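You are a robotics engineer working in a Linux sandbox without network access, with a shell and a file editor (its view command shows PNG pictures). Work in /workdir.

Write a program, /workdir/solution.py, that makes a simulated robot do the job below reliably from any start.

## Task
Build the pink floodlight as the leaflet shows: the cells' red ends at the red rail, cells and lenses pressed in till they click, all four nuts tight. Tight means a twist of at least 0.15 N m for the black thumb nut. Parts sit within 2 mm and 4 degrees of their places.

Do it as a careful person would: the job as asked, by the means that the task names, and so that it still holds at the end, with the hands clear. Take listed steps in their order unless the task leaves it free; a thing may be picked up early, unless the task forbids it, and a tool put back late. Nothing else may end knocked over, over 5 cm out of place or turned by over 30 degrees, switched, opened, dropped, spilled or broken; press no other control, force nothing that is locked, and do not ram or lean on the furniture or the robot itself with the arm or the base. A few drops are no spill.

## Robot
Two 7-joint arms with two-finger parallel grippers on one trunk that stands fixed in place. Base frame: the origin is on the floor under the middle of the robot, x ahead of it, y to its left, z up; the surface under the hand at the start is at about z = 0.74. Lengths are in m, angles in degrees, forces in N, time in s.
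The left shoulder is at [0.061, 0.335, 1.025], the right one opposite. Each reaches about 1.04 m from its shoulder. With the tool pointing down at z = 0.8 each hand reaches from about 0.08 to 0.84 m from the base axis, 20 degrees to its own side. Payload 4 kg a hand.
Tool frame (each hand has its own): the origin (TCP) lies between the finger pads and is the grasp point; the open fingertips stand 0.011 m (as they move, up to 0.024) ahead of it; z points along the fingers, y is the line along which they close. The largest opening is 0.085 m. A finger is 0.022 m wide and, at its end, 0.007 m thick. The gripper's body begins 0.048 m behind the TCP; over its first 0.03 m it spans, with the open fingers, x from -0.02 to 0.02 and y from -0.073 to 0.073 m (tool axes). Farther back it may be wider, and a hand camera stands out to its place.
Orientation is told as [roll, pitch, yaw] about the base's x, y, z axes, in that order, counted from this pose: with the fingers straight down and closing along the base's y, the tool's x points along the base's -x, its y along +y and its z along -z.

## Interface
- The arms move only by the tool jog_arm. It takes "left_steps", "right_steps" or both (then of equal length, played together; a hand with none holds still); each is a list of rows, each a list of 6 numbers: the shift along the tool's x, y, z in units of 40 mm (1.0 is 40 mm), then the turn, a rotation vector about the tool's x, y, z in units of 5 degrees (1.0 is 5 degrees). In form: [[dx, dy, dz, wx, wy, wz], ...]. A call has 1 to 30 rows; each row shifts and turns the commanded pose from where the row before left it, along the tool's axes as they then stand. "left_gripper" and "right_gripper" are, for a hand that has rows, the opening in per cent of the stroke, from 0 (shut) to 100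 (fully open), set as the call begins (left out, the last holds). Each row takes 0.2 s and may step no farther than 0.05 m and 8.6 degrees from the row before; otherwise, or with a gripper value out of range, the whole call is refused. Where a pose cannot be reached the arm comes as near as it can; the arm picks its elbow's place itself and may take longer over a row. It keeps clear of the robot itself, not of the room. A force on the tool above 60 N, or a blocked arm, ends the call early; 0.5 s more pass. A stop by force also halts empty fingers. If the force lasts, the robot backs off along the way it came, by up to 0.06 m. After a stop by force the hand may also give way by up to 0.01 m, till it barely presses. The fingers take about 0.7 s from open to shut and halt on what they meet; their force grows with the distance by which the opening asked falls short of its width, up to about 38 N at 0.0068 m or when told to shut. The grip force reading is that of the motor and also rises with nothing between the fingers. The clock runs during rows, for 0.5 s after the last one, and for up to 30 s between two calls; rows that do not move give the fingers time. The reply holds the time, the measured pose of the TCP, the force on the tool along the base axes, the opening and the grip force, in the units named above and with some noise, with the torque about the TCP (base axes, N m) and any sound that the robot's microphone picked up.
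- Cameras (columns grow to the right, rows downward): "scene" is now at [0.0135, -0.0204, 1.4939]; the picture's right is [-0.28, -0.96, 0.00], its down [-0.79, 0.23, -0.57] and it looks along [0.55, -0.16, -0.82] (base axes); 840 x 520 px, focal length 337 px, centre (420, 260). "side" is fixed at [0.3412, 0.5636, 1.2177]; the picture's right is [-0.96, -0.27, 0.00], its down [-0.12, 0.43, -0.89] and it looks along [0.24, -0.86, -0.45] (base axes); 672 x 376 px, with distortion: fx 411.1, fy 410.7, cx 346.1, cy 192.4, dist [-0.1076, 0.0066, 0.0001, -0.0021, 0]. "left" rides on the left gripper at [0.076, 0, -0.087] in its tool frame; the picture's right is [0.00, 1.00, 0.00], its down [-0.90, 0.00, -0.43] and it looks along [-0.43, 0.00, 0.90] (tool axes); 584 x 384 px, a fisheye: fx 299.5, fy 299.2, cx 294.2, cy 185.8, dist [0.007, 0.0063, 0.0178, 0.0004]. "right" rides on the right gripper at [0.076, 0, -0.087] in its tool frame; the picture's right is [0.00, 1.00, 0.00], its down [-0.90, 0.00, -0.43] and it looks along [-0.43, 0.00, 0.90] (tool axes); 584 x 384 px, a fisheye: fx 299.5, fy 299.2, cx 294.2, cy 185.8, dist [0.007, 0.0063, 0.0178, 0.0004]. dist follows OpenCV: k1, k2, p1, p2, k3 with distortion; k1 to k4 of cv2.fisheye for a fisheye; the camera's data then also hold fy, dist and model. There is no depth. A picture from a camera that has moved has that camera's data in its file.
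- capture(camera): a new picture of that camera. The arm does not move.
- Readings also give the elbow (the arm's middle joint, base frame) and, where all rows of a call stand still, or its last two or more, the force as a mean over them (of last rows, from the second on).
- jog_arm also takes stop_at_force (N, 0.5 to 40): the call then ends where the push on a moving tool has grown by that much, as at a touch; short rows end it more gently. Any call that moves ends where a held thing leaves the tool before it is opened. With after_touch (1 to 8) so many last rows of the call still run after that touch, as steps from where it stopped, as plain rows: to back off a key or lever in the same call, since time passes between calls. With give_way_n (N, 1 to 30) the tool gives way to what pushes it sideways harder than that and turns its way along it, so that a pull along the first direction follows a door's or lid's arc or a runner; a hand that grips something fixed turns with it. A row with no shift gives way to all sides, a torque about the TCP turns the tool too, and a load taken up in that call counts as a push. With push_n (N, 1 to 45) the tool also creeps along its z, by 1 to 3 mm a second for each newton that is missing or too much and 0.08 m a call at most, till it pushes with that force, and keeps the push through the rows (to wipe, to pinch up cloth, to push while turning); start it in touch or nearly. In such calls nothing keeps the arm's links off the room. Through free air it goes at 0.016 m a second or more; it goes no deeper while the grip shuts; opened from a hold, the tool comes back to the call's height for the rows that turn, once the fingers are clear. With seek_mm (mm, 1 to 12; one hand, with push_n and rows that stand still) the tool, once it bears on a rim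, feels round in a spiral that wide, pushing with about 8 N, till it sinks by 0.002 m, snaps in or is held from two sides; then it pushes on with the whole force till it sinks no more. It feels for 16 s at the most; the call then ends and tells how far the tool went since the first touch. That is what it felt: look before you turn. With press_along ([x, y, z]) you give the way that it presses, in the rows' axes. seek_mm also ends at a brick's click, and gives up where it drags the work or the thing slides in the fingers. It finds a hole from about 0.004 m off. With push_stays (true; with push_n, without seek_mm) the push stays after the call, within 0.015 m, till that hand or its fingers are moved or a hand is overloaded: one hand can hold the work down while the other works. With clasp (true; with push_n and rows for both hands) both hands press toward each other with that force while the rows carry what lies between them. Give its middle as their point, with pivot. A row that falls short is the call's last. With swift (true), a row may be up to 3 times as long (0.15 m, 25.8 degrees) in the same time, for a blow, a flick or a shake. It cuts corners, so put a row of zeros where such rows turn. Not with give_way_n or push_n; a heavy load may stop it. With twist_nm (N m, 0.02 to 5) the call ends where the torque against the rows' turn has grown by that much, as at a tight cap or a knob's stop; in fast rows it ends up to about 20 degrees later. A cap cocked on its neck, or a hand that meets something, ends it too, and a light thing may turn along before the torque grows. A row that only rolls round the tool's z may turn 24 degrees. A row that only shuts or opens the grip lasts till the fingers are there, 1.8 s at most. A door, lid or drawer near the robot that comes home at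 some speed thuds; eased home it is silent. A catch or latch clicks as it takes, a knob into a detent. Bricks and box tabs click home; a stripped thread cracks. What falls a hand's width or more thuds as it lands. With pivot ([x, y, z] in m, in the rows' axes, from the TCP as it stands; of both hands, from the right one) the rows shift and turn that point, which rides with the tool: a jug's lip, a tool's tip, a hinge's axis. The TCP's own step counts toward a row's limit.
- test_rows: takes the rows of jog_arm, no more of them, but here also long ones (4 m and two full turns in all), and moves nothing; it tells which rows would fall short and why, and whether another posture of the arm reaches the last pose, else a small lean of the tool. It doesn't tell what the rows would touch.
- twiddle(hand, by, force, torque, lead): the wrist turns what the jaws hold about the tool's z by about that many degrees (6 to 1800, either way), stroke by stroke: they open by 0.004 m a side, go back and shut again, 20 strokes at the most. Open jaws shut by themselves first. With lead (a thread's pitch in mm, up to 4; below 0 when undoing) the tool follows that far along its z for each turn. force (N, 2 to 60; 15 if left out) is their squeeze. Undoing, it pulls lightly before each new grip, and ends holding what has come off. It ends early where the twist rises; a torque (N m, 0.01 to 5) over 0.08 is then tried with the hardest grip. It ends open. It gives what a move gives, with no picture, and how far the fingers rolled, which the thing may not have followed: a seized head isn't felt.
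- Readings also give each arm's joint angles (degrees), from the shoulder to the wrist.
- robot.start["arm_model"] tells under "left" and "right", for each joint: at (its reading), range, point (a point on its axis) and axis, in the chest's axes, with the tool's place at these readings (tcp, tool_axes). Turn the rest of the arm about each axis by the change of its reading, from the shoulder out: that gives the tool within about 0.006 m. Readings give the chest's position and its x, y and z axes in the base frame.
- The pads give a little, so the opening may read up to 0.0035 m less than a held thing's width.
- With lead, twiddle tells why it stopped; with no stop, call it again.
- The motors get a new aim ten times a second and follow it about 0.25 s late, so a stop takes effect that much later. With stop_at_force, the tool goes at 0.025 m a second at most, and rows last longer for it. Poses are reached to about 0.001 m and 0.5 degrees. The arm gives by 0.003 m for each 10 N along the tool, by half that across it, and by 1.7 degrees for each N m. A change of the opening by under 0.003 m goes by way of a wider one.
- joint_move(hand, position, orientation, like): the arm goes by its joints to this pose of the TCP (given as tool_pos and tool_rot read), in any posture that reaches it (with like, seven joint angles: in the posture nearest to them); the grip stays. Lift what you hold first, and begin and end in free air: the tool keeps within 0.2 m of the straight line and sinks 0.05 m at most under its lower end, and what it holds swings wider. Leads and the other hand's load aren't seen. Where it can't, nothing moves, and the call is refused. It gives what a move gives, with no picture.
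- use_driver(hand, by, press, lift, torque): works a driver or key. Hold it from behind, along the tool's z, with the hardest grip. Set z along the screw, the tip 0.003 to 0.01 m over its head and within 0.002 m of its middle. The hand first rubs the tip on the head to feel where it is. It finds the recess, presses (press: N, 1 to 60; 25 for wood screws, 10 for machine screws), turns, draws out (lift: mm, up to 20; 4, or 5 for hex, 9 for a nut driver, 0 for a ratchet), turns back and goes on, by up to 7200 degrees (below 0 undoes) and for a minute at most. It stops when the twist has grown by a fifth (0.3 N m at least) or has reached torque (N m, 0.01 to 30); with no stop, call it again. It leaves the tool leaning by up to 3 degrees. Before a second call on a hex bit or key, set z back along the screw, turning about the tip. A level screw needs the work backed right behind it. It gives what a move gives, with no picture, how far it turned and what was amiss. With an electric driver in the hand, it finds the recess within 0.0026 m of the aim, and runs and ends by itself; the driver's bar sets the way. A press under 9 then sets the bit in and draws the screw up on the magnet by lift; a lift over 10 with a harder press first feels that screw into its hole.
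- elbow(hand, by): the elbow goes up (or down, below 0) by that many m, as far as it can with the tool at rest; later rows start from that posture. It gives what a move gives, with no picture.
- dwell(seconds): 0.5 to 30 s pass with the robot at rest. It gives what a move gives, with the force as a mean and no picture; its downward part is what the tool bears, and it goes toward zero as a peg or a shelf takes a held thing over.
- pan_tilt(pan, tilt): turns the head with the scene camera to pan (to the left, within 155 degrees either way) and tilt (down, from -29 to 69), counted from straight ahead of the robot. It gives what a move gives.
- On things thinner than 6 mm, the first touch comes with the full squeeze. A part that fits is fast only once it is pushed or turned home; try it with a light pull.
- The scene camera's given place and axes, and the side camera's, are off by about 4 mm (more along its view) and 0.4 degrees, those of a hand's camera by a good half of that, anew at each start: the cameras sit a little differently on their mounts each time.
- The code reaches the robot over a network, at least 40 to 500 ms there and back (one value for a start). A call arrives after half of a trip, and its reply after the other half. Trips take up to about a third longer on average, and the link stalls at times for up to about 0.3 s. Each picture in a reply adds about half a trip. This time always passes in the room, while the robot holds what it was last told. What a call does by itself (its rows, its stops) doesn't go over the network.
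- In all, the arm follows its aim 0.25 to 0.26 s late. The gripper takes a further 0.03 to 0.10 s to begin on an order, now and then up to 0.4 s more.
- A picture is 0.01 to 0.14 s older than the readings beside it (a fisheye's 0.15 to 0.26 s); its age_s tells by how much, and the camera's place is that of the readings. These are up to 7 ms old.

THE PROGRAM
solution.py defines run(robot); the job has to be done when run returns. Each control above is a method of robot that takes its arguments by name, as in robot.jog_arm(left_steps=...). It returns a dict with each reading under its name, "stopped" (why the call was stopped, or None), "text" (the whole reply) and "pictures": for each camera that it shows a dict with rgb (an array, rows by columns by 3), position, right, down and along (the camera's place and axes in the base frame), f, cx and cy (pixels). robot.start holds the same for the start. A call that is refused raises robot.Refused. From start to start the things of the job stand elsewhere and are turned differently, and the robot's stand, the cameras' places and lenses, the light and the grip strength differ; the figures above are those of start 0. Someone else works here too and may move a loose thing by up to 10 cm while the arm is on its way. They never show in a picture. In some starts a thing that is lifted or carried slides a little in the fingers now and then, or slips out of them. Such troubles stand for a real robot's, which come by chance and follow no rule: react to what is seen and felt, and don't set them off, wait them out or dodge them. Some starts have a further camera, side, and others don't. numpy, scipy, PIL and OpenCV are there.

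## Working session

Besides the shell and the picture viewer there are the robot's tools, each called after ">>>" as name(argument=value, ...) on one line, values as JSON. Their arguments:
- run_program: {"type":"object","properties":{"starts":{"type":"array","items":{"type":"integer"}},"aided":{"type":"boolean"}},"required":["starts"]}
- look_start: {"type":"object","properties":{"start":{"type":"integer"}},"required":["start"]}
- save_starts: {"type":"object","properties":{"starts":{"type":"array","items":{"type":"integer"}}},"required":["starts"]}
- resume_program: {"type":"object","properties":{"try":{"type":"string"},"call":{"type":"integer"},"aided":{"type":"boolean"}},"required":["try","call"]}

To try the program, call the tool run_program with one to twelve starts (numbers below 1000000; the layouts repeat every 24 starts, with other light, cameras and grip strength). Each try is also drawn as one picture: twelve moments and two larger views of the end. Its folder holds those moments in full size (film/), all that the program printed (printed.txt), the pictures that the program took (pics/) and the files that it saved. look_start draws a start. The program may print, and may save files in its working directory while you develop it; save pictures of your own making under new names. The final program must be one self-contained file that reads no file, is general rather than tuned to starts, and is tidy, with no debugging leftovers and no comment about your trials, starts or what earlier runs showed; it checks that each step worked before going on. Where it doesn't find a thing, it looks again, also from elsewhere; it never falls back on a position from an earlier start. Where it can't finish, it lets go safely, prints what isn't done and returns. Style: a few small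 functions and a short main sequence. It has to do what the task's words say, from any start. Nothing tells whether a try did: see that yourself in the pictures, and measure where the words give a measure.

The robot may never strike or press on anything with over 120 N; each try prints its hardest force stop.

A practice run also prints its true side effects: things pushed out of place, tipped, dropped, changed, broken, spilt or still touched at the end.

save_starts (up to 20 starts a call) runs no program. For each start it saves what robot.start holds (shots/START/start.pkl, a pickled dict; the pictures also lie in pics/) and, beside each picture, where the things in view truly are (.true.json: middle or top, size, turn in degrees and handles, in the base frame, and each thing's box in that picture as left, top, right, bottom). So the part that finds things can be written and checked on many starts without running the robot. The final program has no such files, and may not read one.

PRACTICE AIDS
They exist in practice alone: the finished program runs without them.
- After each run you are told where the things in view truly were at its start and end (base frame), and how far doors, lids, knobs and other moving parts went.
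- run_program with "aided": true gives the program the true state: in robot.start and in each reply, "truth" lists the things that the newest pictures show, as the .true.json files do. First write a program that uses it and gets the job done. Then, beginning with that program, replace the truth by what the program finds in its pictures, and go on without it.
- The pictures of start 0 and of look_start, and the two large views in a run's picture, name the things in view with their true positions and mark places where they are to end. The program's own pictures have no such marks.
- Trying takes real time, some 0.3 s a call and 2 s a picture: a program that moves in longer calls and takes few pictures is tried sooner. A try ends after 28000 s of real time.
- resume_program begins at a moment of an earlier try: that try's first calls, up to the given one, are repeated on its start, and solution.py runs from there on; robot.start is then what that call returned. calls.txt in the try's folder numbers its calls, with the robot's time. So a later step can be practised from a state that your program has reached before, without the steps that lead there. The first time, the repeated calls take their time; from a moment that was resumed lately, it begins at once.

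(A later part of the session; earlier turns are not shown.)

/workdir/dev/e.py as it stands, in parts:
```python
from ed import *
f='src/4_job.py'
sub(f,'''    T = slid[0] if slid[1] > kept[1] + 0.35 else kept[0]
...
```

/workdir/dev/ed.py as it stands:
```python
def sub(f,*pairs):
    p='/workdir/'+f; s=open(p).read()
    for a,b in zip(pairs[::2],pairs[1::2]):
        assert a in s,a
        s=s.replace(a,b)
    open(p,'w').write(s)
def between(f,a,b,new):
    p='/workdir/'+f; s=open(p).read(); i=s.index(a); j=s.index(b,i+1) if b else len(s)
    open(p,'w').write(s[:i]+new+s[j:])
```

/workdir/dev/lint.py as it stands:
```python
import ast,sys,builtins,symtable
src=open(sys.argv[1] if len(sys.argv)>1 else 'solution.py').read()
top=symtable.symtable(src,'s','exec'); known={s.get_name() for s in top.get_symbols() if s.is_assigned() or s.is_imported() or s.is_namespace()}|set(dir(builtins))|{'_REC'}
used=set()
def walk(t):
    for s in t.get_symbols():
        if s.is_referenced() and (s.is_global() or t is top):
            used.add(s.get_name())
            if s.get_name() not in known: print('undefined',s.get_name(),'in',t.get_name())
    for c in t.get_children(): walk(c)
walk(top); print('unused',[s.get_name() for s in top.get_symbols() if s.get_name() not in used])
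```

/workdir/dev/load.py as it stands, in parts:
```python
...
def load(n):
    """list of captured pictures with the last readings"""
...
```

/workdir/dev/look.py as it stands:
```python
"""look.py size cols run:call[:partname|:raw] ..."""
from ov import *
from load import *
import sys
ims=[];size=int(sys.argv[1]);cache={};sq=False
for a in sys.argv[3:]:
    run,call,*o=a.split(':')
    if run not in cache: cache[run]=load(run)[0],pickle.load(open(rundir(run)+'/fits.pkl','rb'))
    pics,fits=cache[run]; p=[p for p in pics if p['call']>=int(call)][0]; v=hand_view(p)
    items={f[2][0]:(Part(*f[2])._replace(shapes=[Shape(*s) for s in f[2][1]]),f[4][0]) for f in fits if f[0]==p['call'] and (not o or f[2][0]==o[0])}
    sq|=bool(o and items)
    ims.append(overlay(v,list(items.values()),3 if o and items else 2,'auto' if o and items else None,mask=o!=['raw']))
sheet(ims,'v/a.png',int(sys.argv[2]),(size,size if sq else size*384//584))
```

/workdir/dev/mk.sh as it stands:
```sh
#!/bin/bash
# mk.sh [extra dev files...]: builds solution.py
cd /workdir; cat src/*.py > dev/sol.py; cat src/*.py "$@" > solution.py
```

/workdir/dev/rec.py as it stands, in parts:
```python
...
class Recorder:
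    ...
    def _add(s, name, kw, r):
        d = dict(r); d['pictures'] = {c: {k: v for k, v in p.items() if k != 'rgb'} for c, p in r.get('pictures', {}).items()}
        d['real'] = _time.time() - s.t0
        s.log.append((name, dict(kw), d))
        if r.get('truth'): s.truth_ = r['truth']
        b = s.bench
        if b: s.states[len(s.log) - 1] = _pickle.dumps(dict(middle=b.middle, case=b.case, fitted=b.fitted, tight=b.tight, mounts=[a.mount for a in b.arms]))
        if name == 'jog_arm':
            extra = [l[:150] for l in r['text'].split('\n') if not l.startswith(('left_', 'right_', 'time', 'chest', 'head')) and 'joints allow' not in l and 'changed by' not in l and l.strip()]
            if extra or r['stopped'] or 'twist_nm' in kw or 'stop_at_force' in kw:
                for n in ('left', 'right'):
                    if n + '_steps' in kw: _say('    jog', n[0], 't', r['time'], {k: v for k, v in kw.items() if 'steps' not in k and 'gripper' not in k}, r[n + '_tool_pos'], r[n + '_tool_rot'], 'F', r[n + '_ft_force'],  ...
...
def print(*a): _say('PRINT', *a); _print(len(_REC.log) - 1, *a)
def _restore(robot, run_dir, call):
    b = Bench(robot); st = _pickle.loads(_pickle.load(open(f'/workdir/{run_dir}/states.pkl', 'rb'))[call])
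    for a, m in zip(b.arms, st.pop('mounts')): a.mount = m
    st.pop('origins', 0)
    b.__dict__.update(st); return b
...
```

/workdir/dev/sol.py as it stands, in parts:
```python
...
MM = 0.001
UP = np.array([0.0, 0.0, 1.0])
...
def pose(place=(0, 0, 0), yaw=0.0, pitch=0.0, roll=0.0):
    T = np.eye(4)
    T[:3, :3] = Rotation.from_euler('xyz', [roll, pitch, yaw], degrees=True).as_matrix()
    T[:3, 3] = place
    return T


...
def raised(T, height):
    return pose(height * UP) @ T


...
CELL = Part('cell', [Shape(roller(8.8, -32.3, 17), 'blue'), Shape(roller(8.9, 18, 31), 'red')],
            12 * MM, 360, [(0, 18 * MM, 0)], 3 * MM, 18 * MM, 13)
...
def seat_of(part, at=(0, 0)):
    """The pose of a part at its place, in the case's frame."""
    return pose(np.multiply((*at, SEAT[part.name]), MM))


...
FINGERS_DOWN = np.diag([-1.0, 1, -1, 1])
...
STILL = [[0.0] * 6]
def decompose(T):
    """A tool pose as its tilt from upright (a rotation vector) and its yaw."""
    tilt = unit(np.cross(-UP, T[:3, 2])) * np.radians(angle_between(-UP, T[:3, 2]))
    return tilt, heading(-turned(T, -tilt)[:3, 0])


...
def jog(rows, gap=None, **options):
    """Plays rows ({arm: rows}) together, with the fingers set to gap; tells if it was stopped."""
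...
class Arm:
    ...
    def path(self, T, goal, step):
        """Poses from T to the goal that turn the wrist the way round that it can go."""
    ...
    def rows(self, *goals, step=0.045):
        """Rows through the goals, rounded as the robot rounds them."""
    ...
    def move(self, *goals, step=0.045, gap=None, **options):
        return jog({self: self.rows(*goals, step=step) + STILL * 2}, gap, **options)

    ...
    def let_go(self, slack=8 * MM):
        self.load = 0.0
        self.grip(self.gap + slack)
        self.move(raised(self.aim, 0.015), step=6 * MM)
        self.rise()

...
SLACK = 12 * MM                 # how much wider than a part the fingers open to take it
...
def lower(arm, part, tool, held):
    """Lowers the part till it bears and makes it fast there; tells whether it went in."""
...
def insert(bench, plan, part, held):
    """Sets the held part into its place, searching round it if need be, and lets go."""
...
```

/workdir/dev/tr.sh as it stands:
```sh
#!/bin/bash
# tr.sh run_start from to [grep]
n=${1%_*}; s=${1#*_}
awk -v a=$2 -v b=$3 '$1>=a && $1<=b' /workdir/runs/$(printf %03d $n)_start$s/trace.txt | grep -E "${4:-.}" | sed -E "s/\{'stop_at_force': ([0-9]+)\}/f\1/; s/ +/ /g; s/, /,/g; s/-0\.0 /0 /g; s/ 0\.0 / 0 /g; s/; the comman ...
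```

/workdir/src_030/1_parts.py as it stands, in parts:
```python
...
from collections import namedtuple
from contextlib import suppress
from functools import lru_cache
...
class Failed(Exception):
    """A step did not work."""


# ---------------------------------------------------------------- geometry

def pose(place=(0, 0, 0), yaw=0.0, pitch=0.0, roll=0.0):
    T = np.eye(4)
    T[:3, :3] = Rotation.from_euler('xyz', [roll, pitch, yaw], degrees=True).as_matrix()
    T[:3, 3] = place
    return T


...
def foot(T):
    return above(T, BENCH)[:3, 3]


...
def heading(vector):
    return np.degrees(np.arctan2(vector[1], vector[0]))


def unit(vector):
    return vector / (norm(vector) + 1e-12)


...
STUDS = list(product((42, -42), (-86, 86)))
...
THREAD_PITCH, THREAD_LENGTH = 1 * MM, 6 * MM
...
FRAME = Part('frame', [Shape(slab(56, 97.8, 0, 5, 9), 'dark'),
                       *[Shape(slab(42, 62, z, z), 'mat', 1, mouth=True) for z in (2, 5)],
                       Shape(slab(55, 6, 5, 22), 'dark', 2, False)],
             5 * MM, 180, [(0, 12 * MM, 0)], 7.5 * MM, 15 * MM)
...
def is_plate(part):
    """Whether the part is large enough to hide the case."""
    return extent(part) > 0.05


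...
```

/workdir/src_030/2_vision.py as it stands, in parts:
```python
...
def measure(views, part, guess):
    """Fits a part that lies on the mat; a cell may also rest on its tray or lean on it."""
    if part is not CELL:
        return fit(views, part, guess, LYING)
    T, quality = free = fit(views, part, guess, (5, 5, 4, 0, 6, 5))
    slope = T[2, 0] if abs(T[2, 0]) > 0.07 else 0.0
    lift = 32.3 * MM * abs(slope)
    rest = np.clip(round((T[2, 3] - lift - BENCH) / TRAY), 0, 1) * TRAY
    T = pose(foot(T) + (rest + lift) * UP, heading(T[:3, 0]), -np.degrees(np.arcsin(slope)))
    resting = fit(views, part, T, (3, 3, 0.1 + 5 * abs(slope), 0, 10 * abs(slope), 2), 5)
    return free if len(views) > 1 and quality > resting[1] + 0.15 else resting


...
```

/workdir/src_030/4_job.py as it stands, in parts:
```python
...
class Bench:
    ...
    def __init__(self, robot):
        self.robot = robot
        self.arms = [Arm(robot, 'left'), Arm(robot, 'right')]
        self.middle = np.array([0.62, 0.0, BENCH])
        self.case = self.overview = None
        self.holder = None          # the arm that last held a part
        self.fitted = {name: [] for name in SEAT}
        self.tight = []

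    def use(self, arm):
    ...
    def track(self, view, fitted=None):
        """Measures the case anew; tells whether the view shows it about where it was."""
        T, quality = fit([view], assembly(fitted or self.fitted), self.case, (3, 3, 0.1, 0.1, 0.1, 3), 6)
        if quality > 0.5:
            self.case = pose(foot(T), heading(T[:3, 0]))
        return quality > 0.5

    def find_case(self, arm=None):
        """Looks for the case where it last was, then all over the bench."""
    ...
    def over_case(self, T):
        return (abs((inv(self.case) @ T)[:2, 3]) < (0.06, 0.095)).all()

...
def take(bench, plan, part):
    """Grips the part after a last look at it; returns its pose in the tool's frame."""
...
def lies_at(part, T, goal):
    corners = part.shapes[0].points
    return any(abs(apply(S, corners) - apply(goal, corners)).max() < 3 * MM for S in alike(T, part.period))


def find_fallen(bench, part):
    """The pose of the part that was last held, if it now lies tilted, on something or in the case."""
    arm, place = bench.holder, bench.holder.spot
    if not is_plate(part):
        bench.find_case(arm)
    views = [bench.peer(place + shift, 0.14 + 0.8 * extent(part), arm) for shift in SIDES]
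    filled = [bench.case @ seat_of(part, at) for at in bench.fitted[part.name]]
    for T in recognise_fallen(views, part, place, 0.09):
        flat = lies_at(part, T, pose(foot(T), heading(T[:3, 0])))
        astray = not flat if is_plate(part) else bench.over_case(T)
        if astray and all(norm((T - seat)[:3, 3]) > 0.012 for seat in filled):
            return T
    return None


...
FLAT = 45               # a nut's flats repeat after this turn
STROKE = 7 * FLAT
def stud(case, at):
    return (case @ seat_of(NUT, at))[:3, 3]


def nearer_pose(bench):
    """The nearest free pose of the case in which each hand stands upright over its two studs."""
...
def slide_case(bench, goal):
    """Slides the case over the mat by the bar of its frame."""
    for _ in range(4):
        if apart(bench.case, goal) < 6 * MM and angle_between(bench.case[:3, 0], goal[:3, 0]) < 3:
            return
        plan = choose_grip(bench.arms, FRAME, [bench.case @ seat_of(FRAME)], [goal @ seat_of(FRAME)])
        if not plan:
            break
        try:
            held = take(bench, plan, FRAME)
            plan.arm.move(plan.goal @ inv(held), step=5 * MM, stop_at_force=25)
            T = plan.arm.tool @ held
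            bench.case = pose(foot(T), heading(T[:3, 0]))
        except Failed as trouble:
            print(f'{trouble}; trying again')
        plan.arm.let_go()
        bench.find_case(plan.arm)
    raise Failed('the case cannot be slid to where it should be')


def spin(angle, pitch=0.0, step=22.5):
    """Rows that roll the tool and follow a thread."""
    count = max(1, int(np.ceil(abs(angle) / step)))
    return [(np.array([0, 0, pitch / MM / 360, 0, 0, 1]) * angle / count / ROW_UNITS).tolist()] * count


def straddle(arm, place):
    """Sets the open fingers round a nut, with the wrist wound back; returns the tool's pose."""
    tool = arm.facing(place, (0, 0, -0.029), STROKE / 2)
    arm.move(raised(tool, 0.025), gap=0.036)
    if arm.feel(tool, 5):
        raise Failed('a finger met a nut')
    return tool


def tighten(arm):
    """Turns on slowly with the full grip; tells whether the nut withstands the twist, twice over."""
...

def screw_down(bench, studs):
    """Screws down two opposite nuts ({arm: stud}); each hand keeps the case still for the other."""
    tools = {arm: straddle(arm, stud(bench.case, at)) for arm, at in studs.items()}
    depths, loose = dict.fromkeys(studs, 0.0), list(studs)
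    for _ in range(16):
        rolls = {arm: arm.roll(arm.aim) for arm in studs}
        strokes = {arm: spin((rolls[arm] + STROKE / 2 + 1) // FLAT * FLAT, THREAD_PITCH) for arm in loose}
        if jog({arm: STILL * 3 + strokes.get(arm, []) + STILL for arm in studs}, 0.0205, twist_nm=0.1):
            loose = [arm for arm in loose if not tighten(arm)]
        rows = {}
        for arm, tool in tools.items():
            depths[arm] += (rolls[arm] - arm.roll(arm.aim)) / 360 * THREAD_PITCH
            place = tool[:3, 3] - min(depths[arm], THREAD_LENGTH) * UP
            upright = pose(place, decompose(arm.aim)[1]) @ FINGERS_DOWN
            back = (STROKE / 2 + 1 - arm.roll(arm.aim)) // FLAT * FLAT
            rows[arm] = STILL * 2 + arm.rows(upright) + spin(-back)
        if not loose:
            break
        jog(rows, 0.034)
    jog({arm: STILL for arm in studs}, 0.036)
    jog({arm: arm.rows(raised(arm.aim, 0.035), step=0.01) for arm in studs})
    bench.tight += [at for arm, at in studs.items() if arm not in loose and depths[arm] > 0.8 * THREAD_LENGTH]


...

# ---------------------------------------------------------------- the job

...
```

```bash
cd /workdir && dev/tr.sh 30_45 10 46 'CAL|examine' | cut -c1-170;  dev/tr.sh 30_45 88 111 'fit' | cut -c1-170; echo; grep -h -A1 "fit examine cell" runs/030_start*/trace.txt runs/026_start*/trace.txt | grep "fit examine cell" | paste - - | awk '{d=$13-$30; n=split($0,a,"q "); split(a[2],x," "); split(a[3],y," "); if (x[1]-y[1]>0.08 || $10>2.5 || $10<-2.5) print $0}' | sed 's/fit examine cell//g; s/d \[[^]]*\]//g'
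```

```text
 17 CAL left 0.3 -1.0 -1.1 | 0.1 0.2 -0.3
 31 CAL right 2.0 3.1 -0.8 | -0.1 0.2 -0.0
 45 fit examine cell 611.0 298.4 739.4 | 0.1 4.3 -165.2 q 0.87 d [-2.3 -0.6 -5.3] 
 45 fit examine cell 612.7 299.1 741.3 | 0 3.3 -165.4 q 0.92 d [ 1.7 0.8 -1.1] 
 94 fit examine cell 595.1 159.0 749.8 | 0 0 8.7 q 0.84 d [2.2 0.2 9.8] 
 94 fit examine cell 595.1 159.1 750.0 | 0 0.0 8.7 q 0.84 d [ 0. 0. -0.] 
 98 fit take cell 594.2 158.8 750.0 | 0 0 8.5 q 0.77 d [-1. -0.3 -0. ] 
103 fit regard cell 682.9 -53.5 833.4 | 0 -0.2 0.2 q 0.58 d [-0.8 -0. -0.1] 
103 fit regard cell 682.0 -53.5 829.9 | 0 -3.3 0.1 q 0.73 d [-1.7 0. -3.6] 
103 fit track case 682.6 -52.5 740.1 | 0 0.1 0.1 q 0.80 d [-0.9 0. 0.1] 
105 fit regard cell 683.3 -52.2 778.5 | 0 -0.2 0.2 q 0.57 d [-0.3 -0. -0.1] 
105 fit regard cell 682.8 -52.1 775.8 | 0 -3.4 0.1 q 0.70 d [-0.8 0.1 -2.8] 
105 fit track case 682.9 -52.8 739.9 | 0 0.1 0.2 q 0.74 d [ 0.4 -0.3 -0.1] 
109 fit regard cell 683.9 -52.9 778.3 | 0.1 0.5 0.2 q 0.64 d [ 2.3 -0. 0.3] 
109 fit regard cell 681.0 -52.8 775.1 | 0.1 -2.3 0.1 q 0.64 d [-0.6 0.1 -2.9] 
109 fit track case 682.7 -52.9 739.9 | 0 0.1 0.3 q 0.76 d [-0.2 -0.1 -0.1] 

107    597.8 188.5 746.1 | -0.0 9.4 89.5 q 0.98  	107    597.8 188.4 746.0 | -0.0 9.5 89.5 q 0.98  
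 45    611.0 298.4 739.4 | 0.1 4.3 -165.2 q 0.87  	 45    612.7 299.1 741.3 | -0.0 3.3 -165.4 q 0.92  
 69    515.9 86.4 746.4 | 0.2 -19.9 9.9 q 0.57  	 69    516.6 86.4 747.4 | -0.1 -19.4 10.1 q 0.63  
 95    479.8 167.4 739.0 | 0.0 -3.2 -28.6 q 0.78  	 95    480.3 167.0 740.0 | 0.0 0.0 -28.2 q 0.79  
 69    606.2 55.8 746.8 | 0.0 10.7 -107.8 q 0.96  	 69    606.2 55.8 746.8 | -0.0 10.7 -107.8 q 0.97  
 87    638.2 150.3 753.4 | -0.0 -1.9 142.3 q 0.83  	 87    636.0 151.9 750.0 | 0.0 0.0 143.3 q 0.61  
145    638.8 142.6 745.8 | -0.1 9.6 153.4 q 0.48  	145    639.0 142.4 745.1 | -0.1 7.8 153.0 q 0.43  
199    655.0 136.5 748.3 | -0.2 -16.9 154.8 q 0.92  	199    654.9 136.5 748.5 | -0.1 -17.8 155.0 q 0.89  
 63    565.9 282.6 747.7 | 0.2 -18.6 -68.3 q 0.62  	 63    566.4 281.3 748.2 | -0.0 -14.3 -68.2 q 0.73  
 86    591.5 130.3 752.7 | -0.0 -0.6 178.6 q 0.74  	 86    593.2 130.4 750.1 | 0.0 0.0 178.5 q 0.59  
 40    520.4 255.6 740.5 | 0.1 3.3 -154.9 q 0.90  	 40    520.5 255.6 740.0 | 0.0 0.0 -155.3 q 0.95  
```

```bash
cd /workdir && python - <<'E'
import sys; sys.path.insert(0,'dev')
from ed import *
sub('src/2_vision.py',"abs(T[2, 0]) > 0.07","abs(T[2, 0]) > 0.11")
E
cat > dev/x4.py <<'E'


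def run(robot):
    bench = _restore(robot, 'runs/030_start45', 110); arm = bench.arms[1]
    def tell(tag):
        r = robot.capture(camera='right'); d = robot.dwell(seconds=1)
        print(tag, arm.clicks, d['right_tool_pos'], d['right_ft_force'], d['right_moment'], [(t['centre'], t['tilt'], t['foot_top_z']) for t in r['truth'] if t['name'] in ('lithium cell',) and abs(t['centre'][1] + .052) < .01])
    tell('before')
    seat = bench.case @ seat_of(CELL)
    held = inv(arm.tool) @ raised(seat, CELL.entry + 6 * MM)
    tool = seat @ pose(9 * MM * UP, pitch=PITCH) @ pose(-9 * MM * UP) @ inv(held)
    arm.move(raised(tool, CELL.entry + 6 * MM), step=2.5 * MM); tell('tilted')
    print(lower(arm, CELL, tool, held), (arm.tool - tool)[2, 3]); tell('pressed')
    arm.let_go(3.4 * MM); tell('free')
PITCH = 7
E
dev/mk.sh dev/x4.py dev/rec.py
```

```text
(no output)
```

>>> resume_program(try="runs/030_start45", call=110, aided=true)

```text
start 45: the program ran to its end; ended at 209 s after 13 calls; force stops 0; side effects: none; picture: runs/032_start45/film.png
truly, at the start (base frame, m): floodlight case middle [0.683, -0.052, 0.775], turned -90.0 degrees; lamp board middle [0.571, -0.314, 0.748], turned -88.0 degrees; pink filter middle [0.726, -0.292, 0.746], turned -95.0 degrees; front frame middle [0.723, 0.173, 0.751], turned -90.0 degrees; lithium cell middle [0.612, 0.299, 0.749], turned 104.0 degrees; lithium cell middle [0.486, 0.051, 0.749], turned -130.0 degrees; lithium cell middle [0.596, 0.159, 0.759], turned -81.0 degrees; lamp lens middle [0.487, 0.139, 0.749], turned -53.0 degrees; lamp lens middle [0.544, 0.098, 0.749], turned 21.0 degrees; lamp lens middle [0.466, -0.023, 0.749], turned 55.0 degrees; lamp lens middle [0.582, 0.063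, 0.749], turned 16.0 degrees; lamp lens middle [0.528, -0.006, 0.749], turned -99.0 degrees; lamp lens middle [0.56, -0.05, 0.749], turned -112.0 degrees; black thumb nut middle [0.495, -0.117, 0.748], turned -89.0 degrees; black thumb nut middle [0.48, -0.18, 0.748], turned -92.0 degrees; black thumb nut middle [0.616, -0.18, 0.748], turned -100.0 degrees
truly, at the end (base frame, m): floodlight case middle [0.685, -0.053, 0.775], turned -90.0 degrees; lamp board middle [0.571, -0.314, 0.748], turned -88.0 degrees; pink filter middle [0.726, -0.292, 0.746], turned -95.0 degrees; front frame middle [0.723, 0.173, 0.751], turned -90.0 degrees; lithium cell middle [0.685, -0.091, 0.758], turned -90.0 degrees; lithium cell middle [0.685, -0.014, 0.757], turned -91.0 degrees; lithium cell middle [0.682, -0.053, 0.765], turned -89.0 degrees; lamp lens middle [0.487, 0.139, 0.749], turned -53.0 degrees; lamp lens middle [0.544, 0.098, 0.749], turned 21.0 degrees; lamp lens middle [0.466, -0.023, 0.749], turned 55.0 degrees; lamp lens middle [0.582, 0.063, 0.749], turned 16.0 degrees; lamp lens middle [0.528, -0.006, 0.749], turned -99.0 degrees; lamp lens middle [0.56, -0.05, 0.749], turned -112.0 degrees; black thumb nut middle [0.495, -0.117, 0.748], turned -89.0 degrees; black thumb nut middle [0.48, -0.18, 0.748], turned -92.0 degrees; black thumb nut middle [0.616, -0.18, 0.748], turned -100.0 degrees
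2 before 0 [0.6776, -0.0532, 0.7929] [0.8, 0.5, 0.6] [0.01, 0.02, 0.0] [([0.682, -0.053, 0.773], 0, [0.763, 0.782])]
5 tilted 0 [0.6792, -0.0532, 0.7925] [0.1, -0.2, -0.8] [0.0, -0.04, 0.01] [([0.681, -0.053, 0.772], 7, [0.759, 0.785])]
6 False 0.01997952496958566
8 pressed 0 [0.6795, -0.053, 0.7894] [0.7, -0.7, 0.3] [0.0, 0.01, 0.0] [([0.681, -0.053, 0.769], 7, [0.756, 0.782])]
13 free 0 [0.6792, -0.0534, 0.863] [0.2, -1.2, 0.7] [-0.01, 0.02, -0.04] [([0.682, -0.053, 0.765], 15, [0.748, 0.782])]
real 27 cpu 1
```

```bash
cd /workdir && sed -i 's/held = inv(arm.tool) @ raised(seat, CELL.entry + 6 \* MM)/held = inv(arm.tool) @ pose((-.002, 0, -.008)) @ raised(seat, CELL.entry + 6 * MM)/' dev/x4.py && dev/mk.sh dev/x4.py dev/rec.py
```

```text
(no output)
```

>>> resume_program(try="runs/030_start45", call=110, aided=true)

```text
start 45: the program ran to its end; ended at 217 s after 16 calls; force stops 0; side effects: none; picture: runs/033_start45/film.png
truly, at the start (base frame, m): floodlight case middle [0.683, -0.052, 0.775], turned -90.0 degrees; lamp board middle [0.571, -0.314, 0.748], turned -88.0 degrees; pink filter middle [0.726, -0.292, 0.746], turned -95.0 degrees; front frame middle [0.723, 0.173, 0.751], turned -90.0 degrees; lithium cell middle [0.612, 0.299, 0.749], turned 104.0 degrees; lithium cell middle [0.486, 0.051, 0.749], turned -130.0 degrees; lithium cell middle [0.596, 0.159, 0.759], turned -81.0 degrees; lamp lens middle [0.487, 0.139, 0.749], turned -53.0 degrees; lamp lens middle [0.544, 0.098, 0.749], turned 21.0 degrees; lamp lens middle [0.466, -0.023, 0.749], turned 55.0 degrees; lamp lens middle [0.582, 0.063, 0.749], turned 16.0 degrees; lamp lens middle [0.528, -0.006, 0.749], turned -99.0 degrees; lamp lens middle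 [0.56, -0.05, 0.749], turned -112.0 degrees; black thumb nut middle [0.495, -0.117, 0.748], turned -89.0 degrees; black thumb nut middle [0.48, -0.18, 0.748], turned -92.0 degrees; black thumb nut middle [0.616, -0.18, 0.748], turned -100.0 degrees
truly, at the end (base frame, m): floodlight case middle [0.686, -0.052, 0.775], turned -90.0 degrees; lamp board middle [0.571, -0.314, 0.748], turned -88.0 degrees; pink filter middle [0.726, -0.292, 0.746], turned -95.0 degrees; front frame middle [0.723, 0.173, 0.751], turned -90.0 degrees; lithium cell middle [0.686, -0.09, 0.758], turned -90.0 degrees; lithium cell middle [0.686, -0.014, 0.757], turned -90.0 degrees; lithium cell middle [0.686, -0.052, 0.757], turned -90.0 degrees; lamp lens middle [0.487, 0.139, 0.749], turned -53.0 degrees; lamp lens middle [0.544, 0.098, 0.749], turned 21.0 degrees; lamp lens middle [0.466, -0.023, 0.749], turned 55.0 degrees; lamp lens middle [0.582, 0.063, 0.749], turned 16.0 degrees; lamp lens middle [0.528, -0.006, 0.749], turned -99.0 degrees; lamp lens middle [0.56, -0.05, 0.749], turned -112.0 degrees; black thumb nut middle [0.495, -0.117, 0.748], turned -89.0 degrees; black thumb nut middle [0.48, -0.18, 0.748], turned -92.0 degrees; black thumb nut middle [0.616, -0.18, 0.748], turned -100.0 degrees
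2 before 0 [0.6776, -0.0532, 0.7929] [0.8, 0.5, 0.6] [0.01, 0.02, 0.0] [([0.682, -0.053, 0.773], 0, [0.763, 0.782])]
5 tilted 0 [0.6831, -0.0536, 0.7997] [0.1, 0.3, -0.4] [0.0, -0.02, 0.01] [([0.685, -0.054, 0.779], 7, [0.766, 0.792])]
9 True -0.0010171082890859662
11 pressed 1 [0.6844, -0.0522, 0.7761] [-0.2, 0.3, -0.6] [-0.01, -0.08, -0.01] [([0.686, -0.052, 0.757], 2, [0.748, 0.766])]
16 free 1 [0.683, -0.0513, 0.8608] [0.1, -0.3, 0.3] [0.01, 0.0, 0.02] [([0.686, -0.052, 0.757], 2, [0.748, 0.766])]
real 44 cpu 1
```

```bash
cd /workdir && cat > dev/t43.py <<'E'
from load import *
g=[];h=0
for d in glob.glob('/workdir/runs/030_*')+glob.glob('/workdir/runs/026_*'):
    log=pickle.load(open(d+'/log.pkl','rb'))
    for n,k,r in log:
        if k.get('twist_nm')==0.1: g+=[r['left_finger_gap'],r['right_finger_gap']]
        if n=='capture': h+='heard' in r; keys=list(r)
print(min(g),max(g),h,keys)
E
python dev/t43.py; for s in 44 50 52 53; do c=$(grep "seen_in_place cell" runs/030_start$s/trace.txt | tail -1 | awk '{print $1}'); echo -n "30_$s:$c:raw "; done > /tmp/a; python dev/look.py 400 4 $(cat /tmp/a)
```

```text
0.0228 0.0252 0 ['stopped', 'text', 'taken', 'pictures', 'real']
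```

View /workdir/v/a.png

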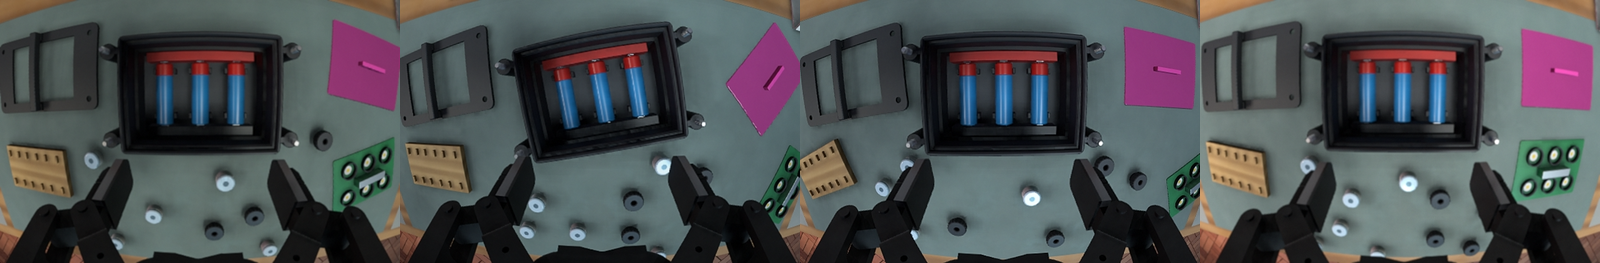

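```bash
cd /workdir/dev && python - <<'E'
from ed import *
sub('src/4_job.py',"""        self.tight = []
""","""        self.depths = dict.fromkeys(STUDS, 0.0)     # how far each nut has been screwed down
        self.tight = set()
""")
between('src/4_job.py',"def screw_down(bench, studs):","# ---------------------------------------------------------------- the job",
'''def wind_back(arm, place):
    """Rows that, once the fingers are open, centre the tool on a place and wind the wrist back."""
    upright = pose(place, decompose(arm.aim)[1]) @ FINGERS_DOWN
    back = (STROKE / 2 + 1 - arm.roll(arm.aim)) // FLAT * FLAT
    return STILL * 2 + arm.rows(upright) + spin(-back)


def screw_down(bench, studs):
    """Screws down two opposite nuts ({arm: stud}); each hand keeps the case still for the other."""
    places = {arm: straddle(arm, stud(bench.case, at)) for arm, at in studs.items()}
    for _ in range(16):
        rolls = {arm: arm.roll(arm.aim) for arm, at in studs.items() if at not in bench.tight}
        strokes = {arm: spin((roll + STROKE / 2 + 1) // FLAT * FLAT, THREAD_PITCH) for arm, roll in rolls.items()}
        stiff = jog({arm: STILL * 3 + strokes.get(arm, []) + STILL for arm in studs}, 0.0205, twist_nm=0.1)
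        if min(arm.gap for arm in studs) < 0.0215:
            raise Failed('the fingers missed a nut')
        for arm, roll in rolls.items():
            firm, at = stiff and tighten(arm), studs[arm]
            bench.depths[at] += (roll - arm.roll(arm.aim)) / 360 * THREAD_PITCH
            if firm and bench.depths[at] < 0.8 * THREAD_LENGTH:
                raise Failed('a nut jams before it is down')
            if firm:
                bench.tight.add(at)
        if bench.tight.issuperset(studs.values()):
            return
        jog({arm: wind_back(arm, places[arm] - min(bench.depths[at], THREAD_LENGTH) * UP)
             for arm, at in studs.items()}, 0.034)
    raise Failed('a nut does not get tight')


def fasten(bench):
    """Tightens the nuts with the case drawn nearer to the hands, and puts the case back."""
    home, near = bench.case, nearer_pose(bench)
    left, right = bench.arms
    for (x, y), _ in product(STUDS[1::2], range(3)):
        studs = {left: (x, y), right: (-x, -y)}
        if not bench.tight.issuperset(studs.values()):
            slide_case(bench, near)
            bench.find_case(left)
            with attempt():
                screw_down(bench, studs)
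            for arm in studs:
                arm.let_go(SLACK)
            bench.find_case(left)
    slide_case(bench, home)


''')
sub('src/4_job.py',
'''wound back; returns the tool's pose."""''','''wound back; returns the tool's place."""''',
'''        raise Failed('a finger met a nut')
    return tool
''','''        raise Failed('a finger met a nut')
    return tool[:3, 3]
''',
'''        try:
            held = take(bench, plan, FRAME)''','''        with attempt():
            held = take(bench, plan, FRAME)''',
'''            bench.case = pose(foot(T), heading(T[:3, 0]))
        except Failed as trouble:
            print(f'{trouble}; trying again')
''','''            bench.case = pose(foot(T), heading(T[:3, 0]))
''',
"""            T = plan.arm.tool @ held
            bench.case = pose(foot(T), heading(T[:3, 0]))
""","""            bench.case = laid_flat(plan.arm.tool @ held)
""",
"self.case = pose(foot(T), heading(T[:3, 0]))","self.case = laid_flat(T)",
"""        flat = lies_at(part, T, pose(foot(T), heading(T[:3, 0])))
        astray = not flat if is_plate(part) else bench.over_case(T)
""","""        astray = not lies_at(part, T, laid_flat(T)) if is_plate(part) else bench.over_case(T)
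""")
sub('src/1_parts.py',"from contextlib import suppress","from contextlib import contextmanager, suppress",
'''    """A step did not work."""
''','''    """A step did not work."""


@contextmanager
def attempt():
    """Surrounds a step that is tried again if it fails."""
    try:
        yield
    except Failed as trouble:
        print(f'{trouble}; trying again')
''',
'''def unit(vector):''','''def laid_flat(T):
    return pose(foot(T), heading(T[:3, 0]))


def unit(vector):''')
sub('dev/rec.py',"tight=b.tight,","tight=b.tight, depths=b.depths,")
E
cd .. && dev/mk.sh dev/rec.py && python dev/lint.py; awk 'length>110{print FILENAME": "FNR": "length}' src/*.py; grep -n "use(left)\|def use" src/4_job.py
```

```text
unused ['_restore']
src/4_job.py: 458: 114
20:    def use(self, arm):
```

```bash
cd /workdir/dev && python - <<'E'
from ed import *
sub('src/4_job.py',
"""        strokes = {arm: spin((roll + STROKE / 2 + 1) // FLAT * FLAT, THREAD_PITCH) for arm, roll in rolls.items()}
""","""        strokes = {arm: spin(free_turn(roll), THREAD_PITCH) for arm, roll in rolls.items()}
""",
"""    back = (STROKE / 2 + 1 - arm.roll(arm.aim)) // FLAT * FLAT
    return STILL * 2 + arm.rows(upright) + spin(-back)
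""","""    return STILL * 2 + arm.rows(upright) + spin(-free_turn(-arm.roll(arm.aim)))
""",
'''def straddle(arm, place):''','''def free_turn(roll):
    """The turn, in whole flats, that is left of a stroke at this roll of the wrist."""
    return (roll + STROKE / 2 + 1) // FLAT * FLAT


def straddle(arm, place):''')
E
cd .. && dev/mk.sh dev/rec.py && python dev/lint.py
```

```text
unused ['_restore']
```

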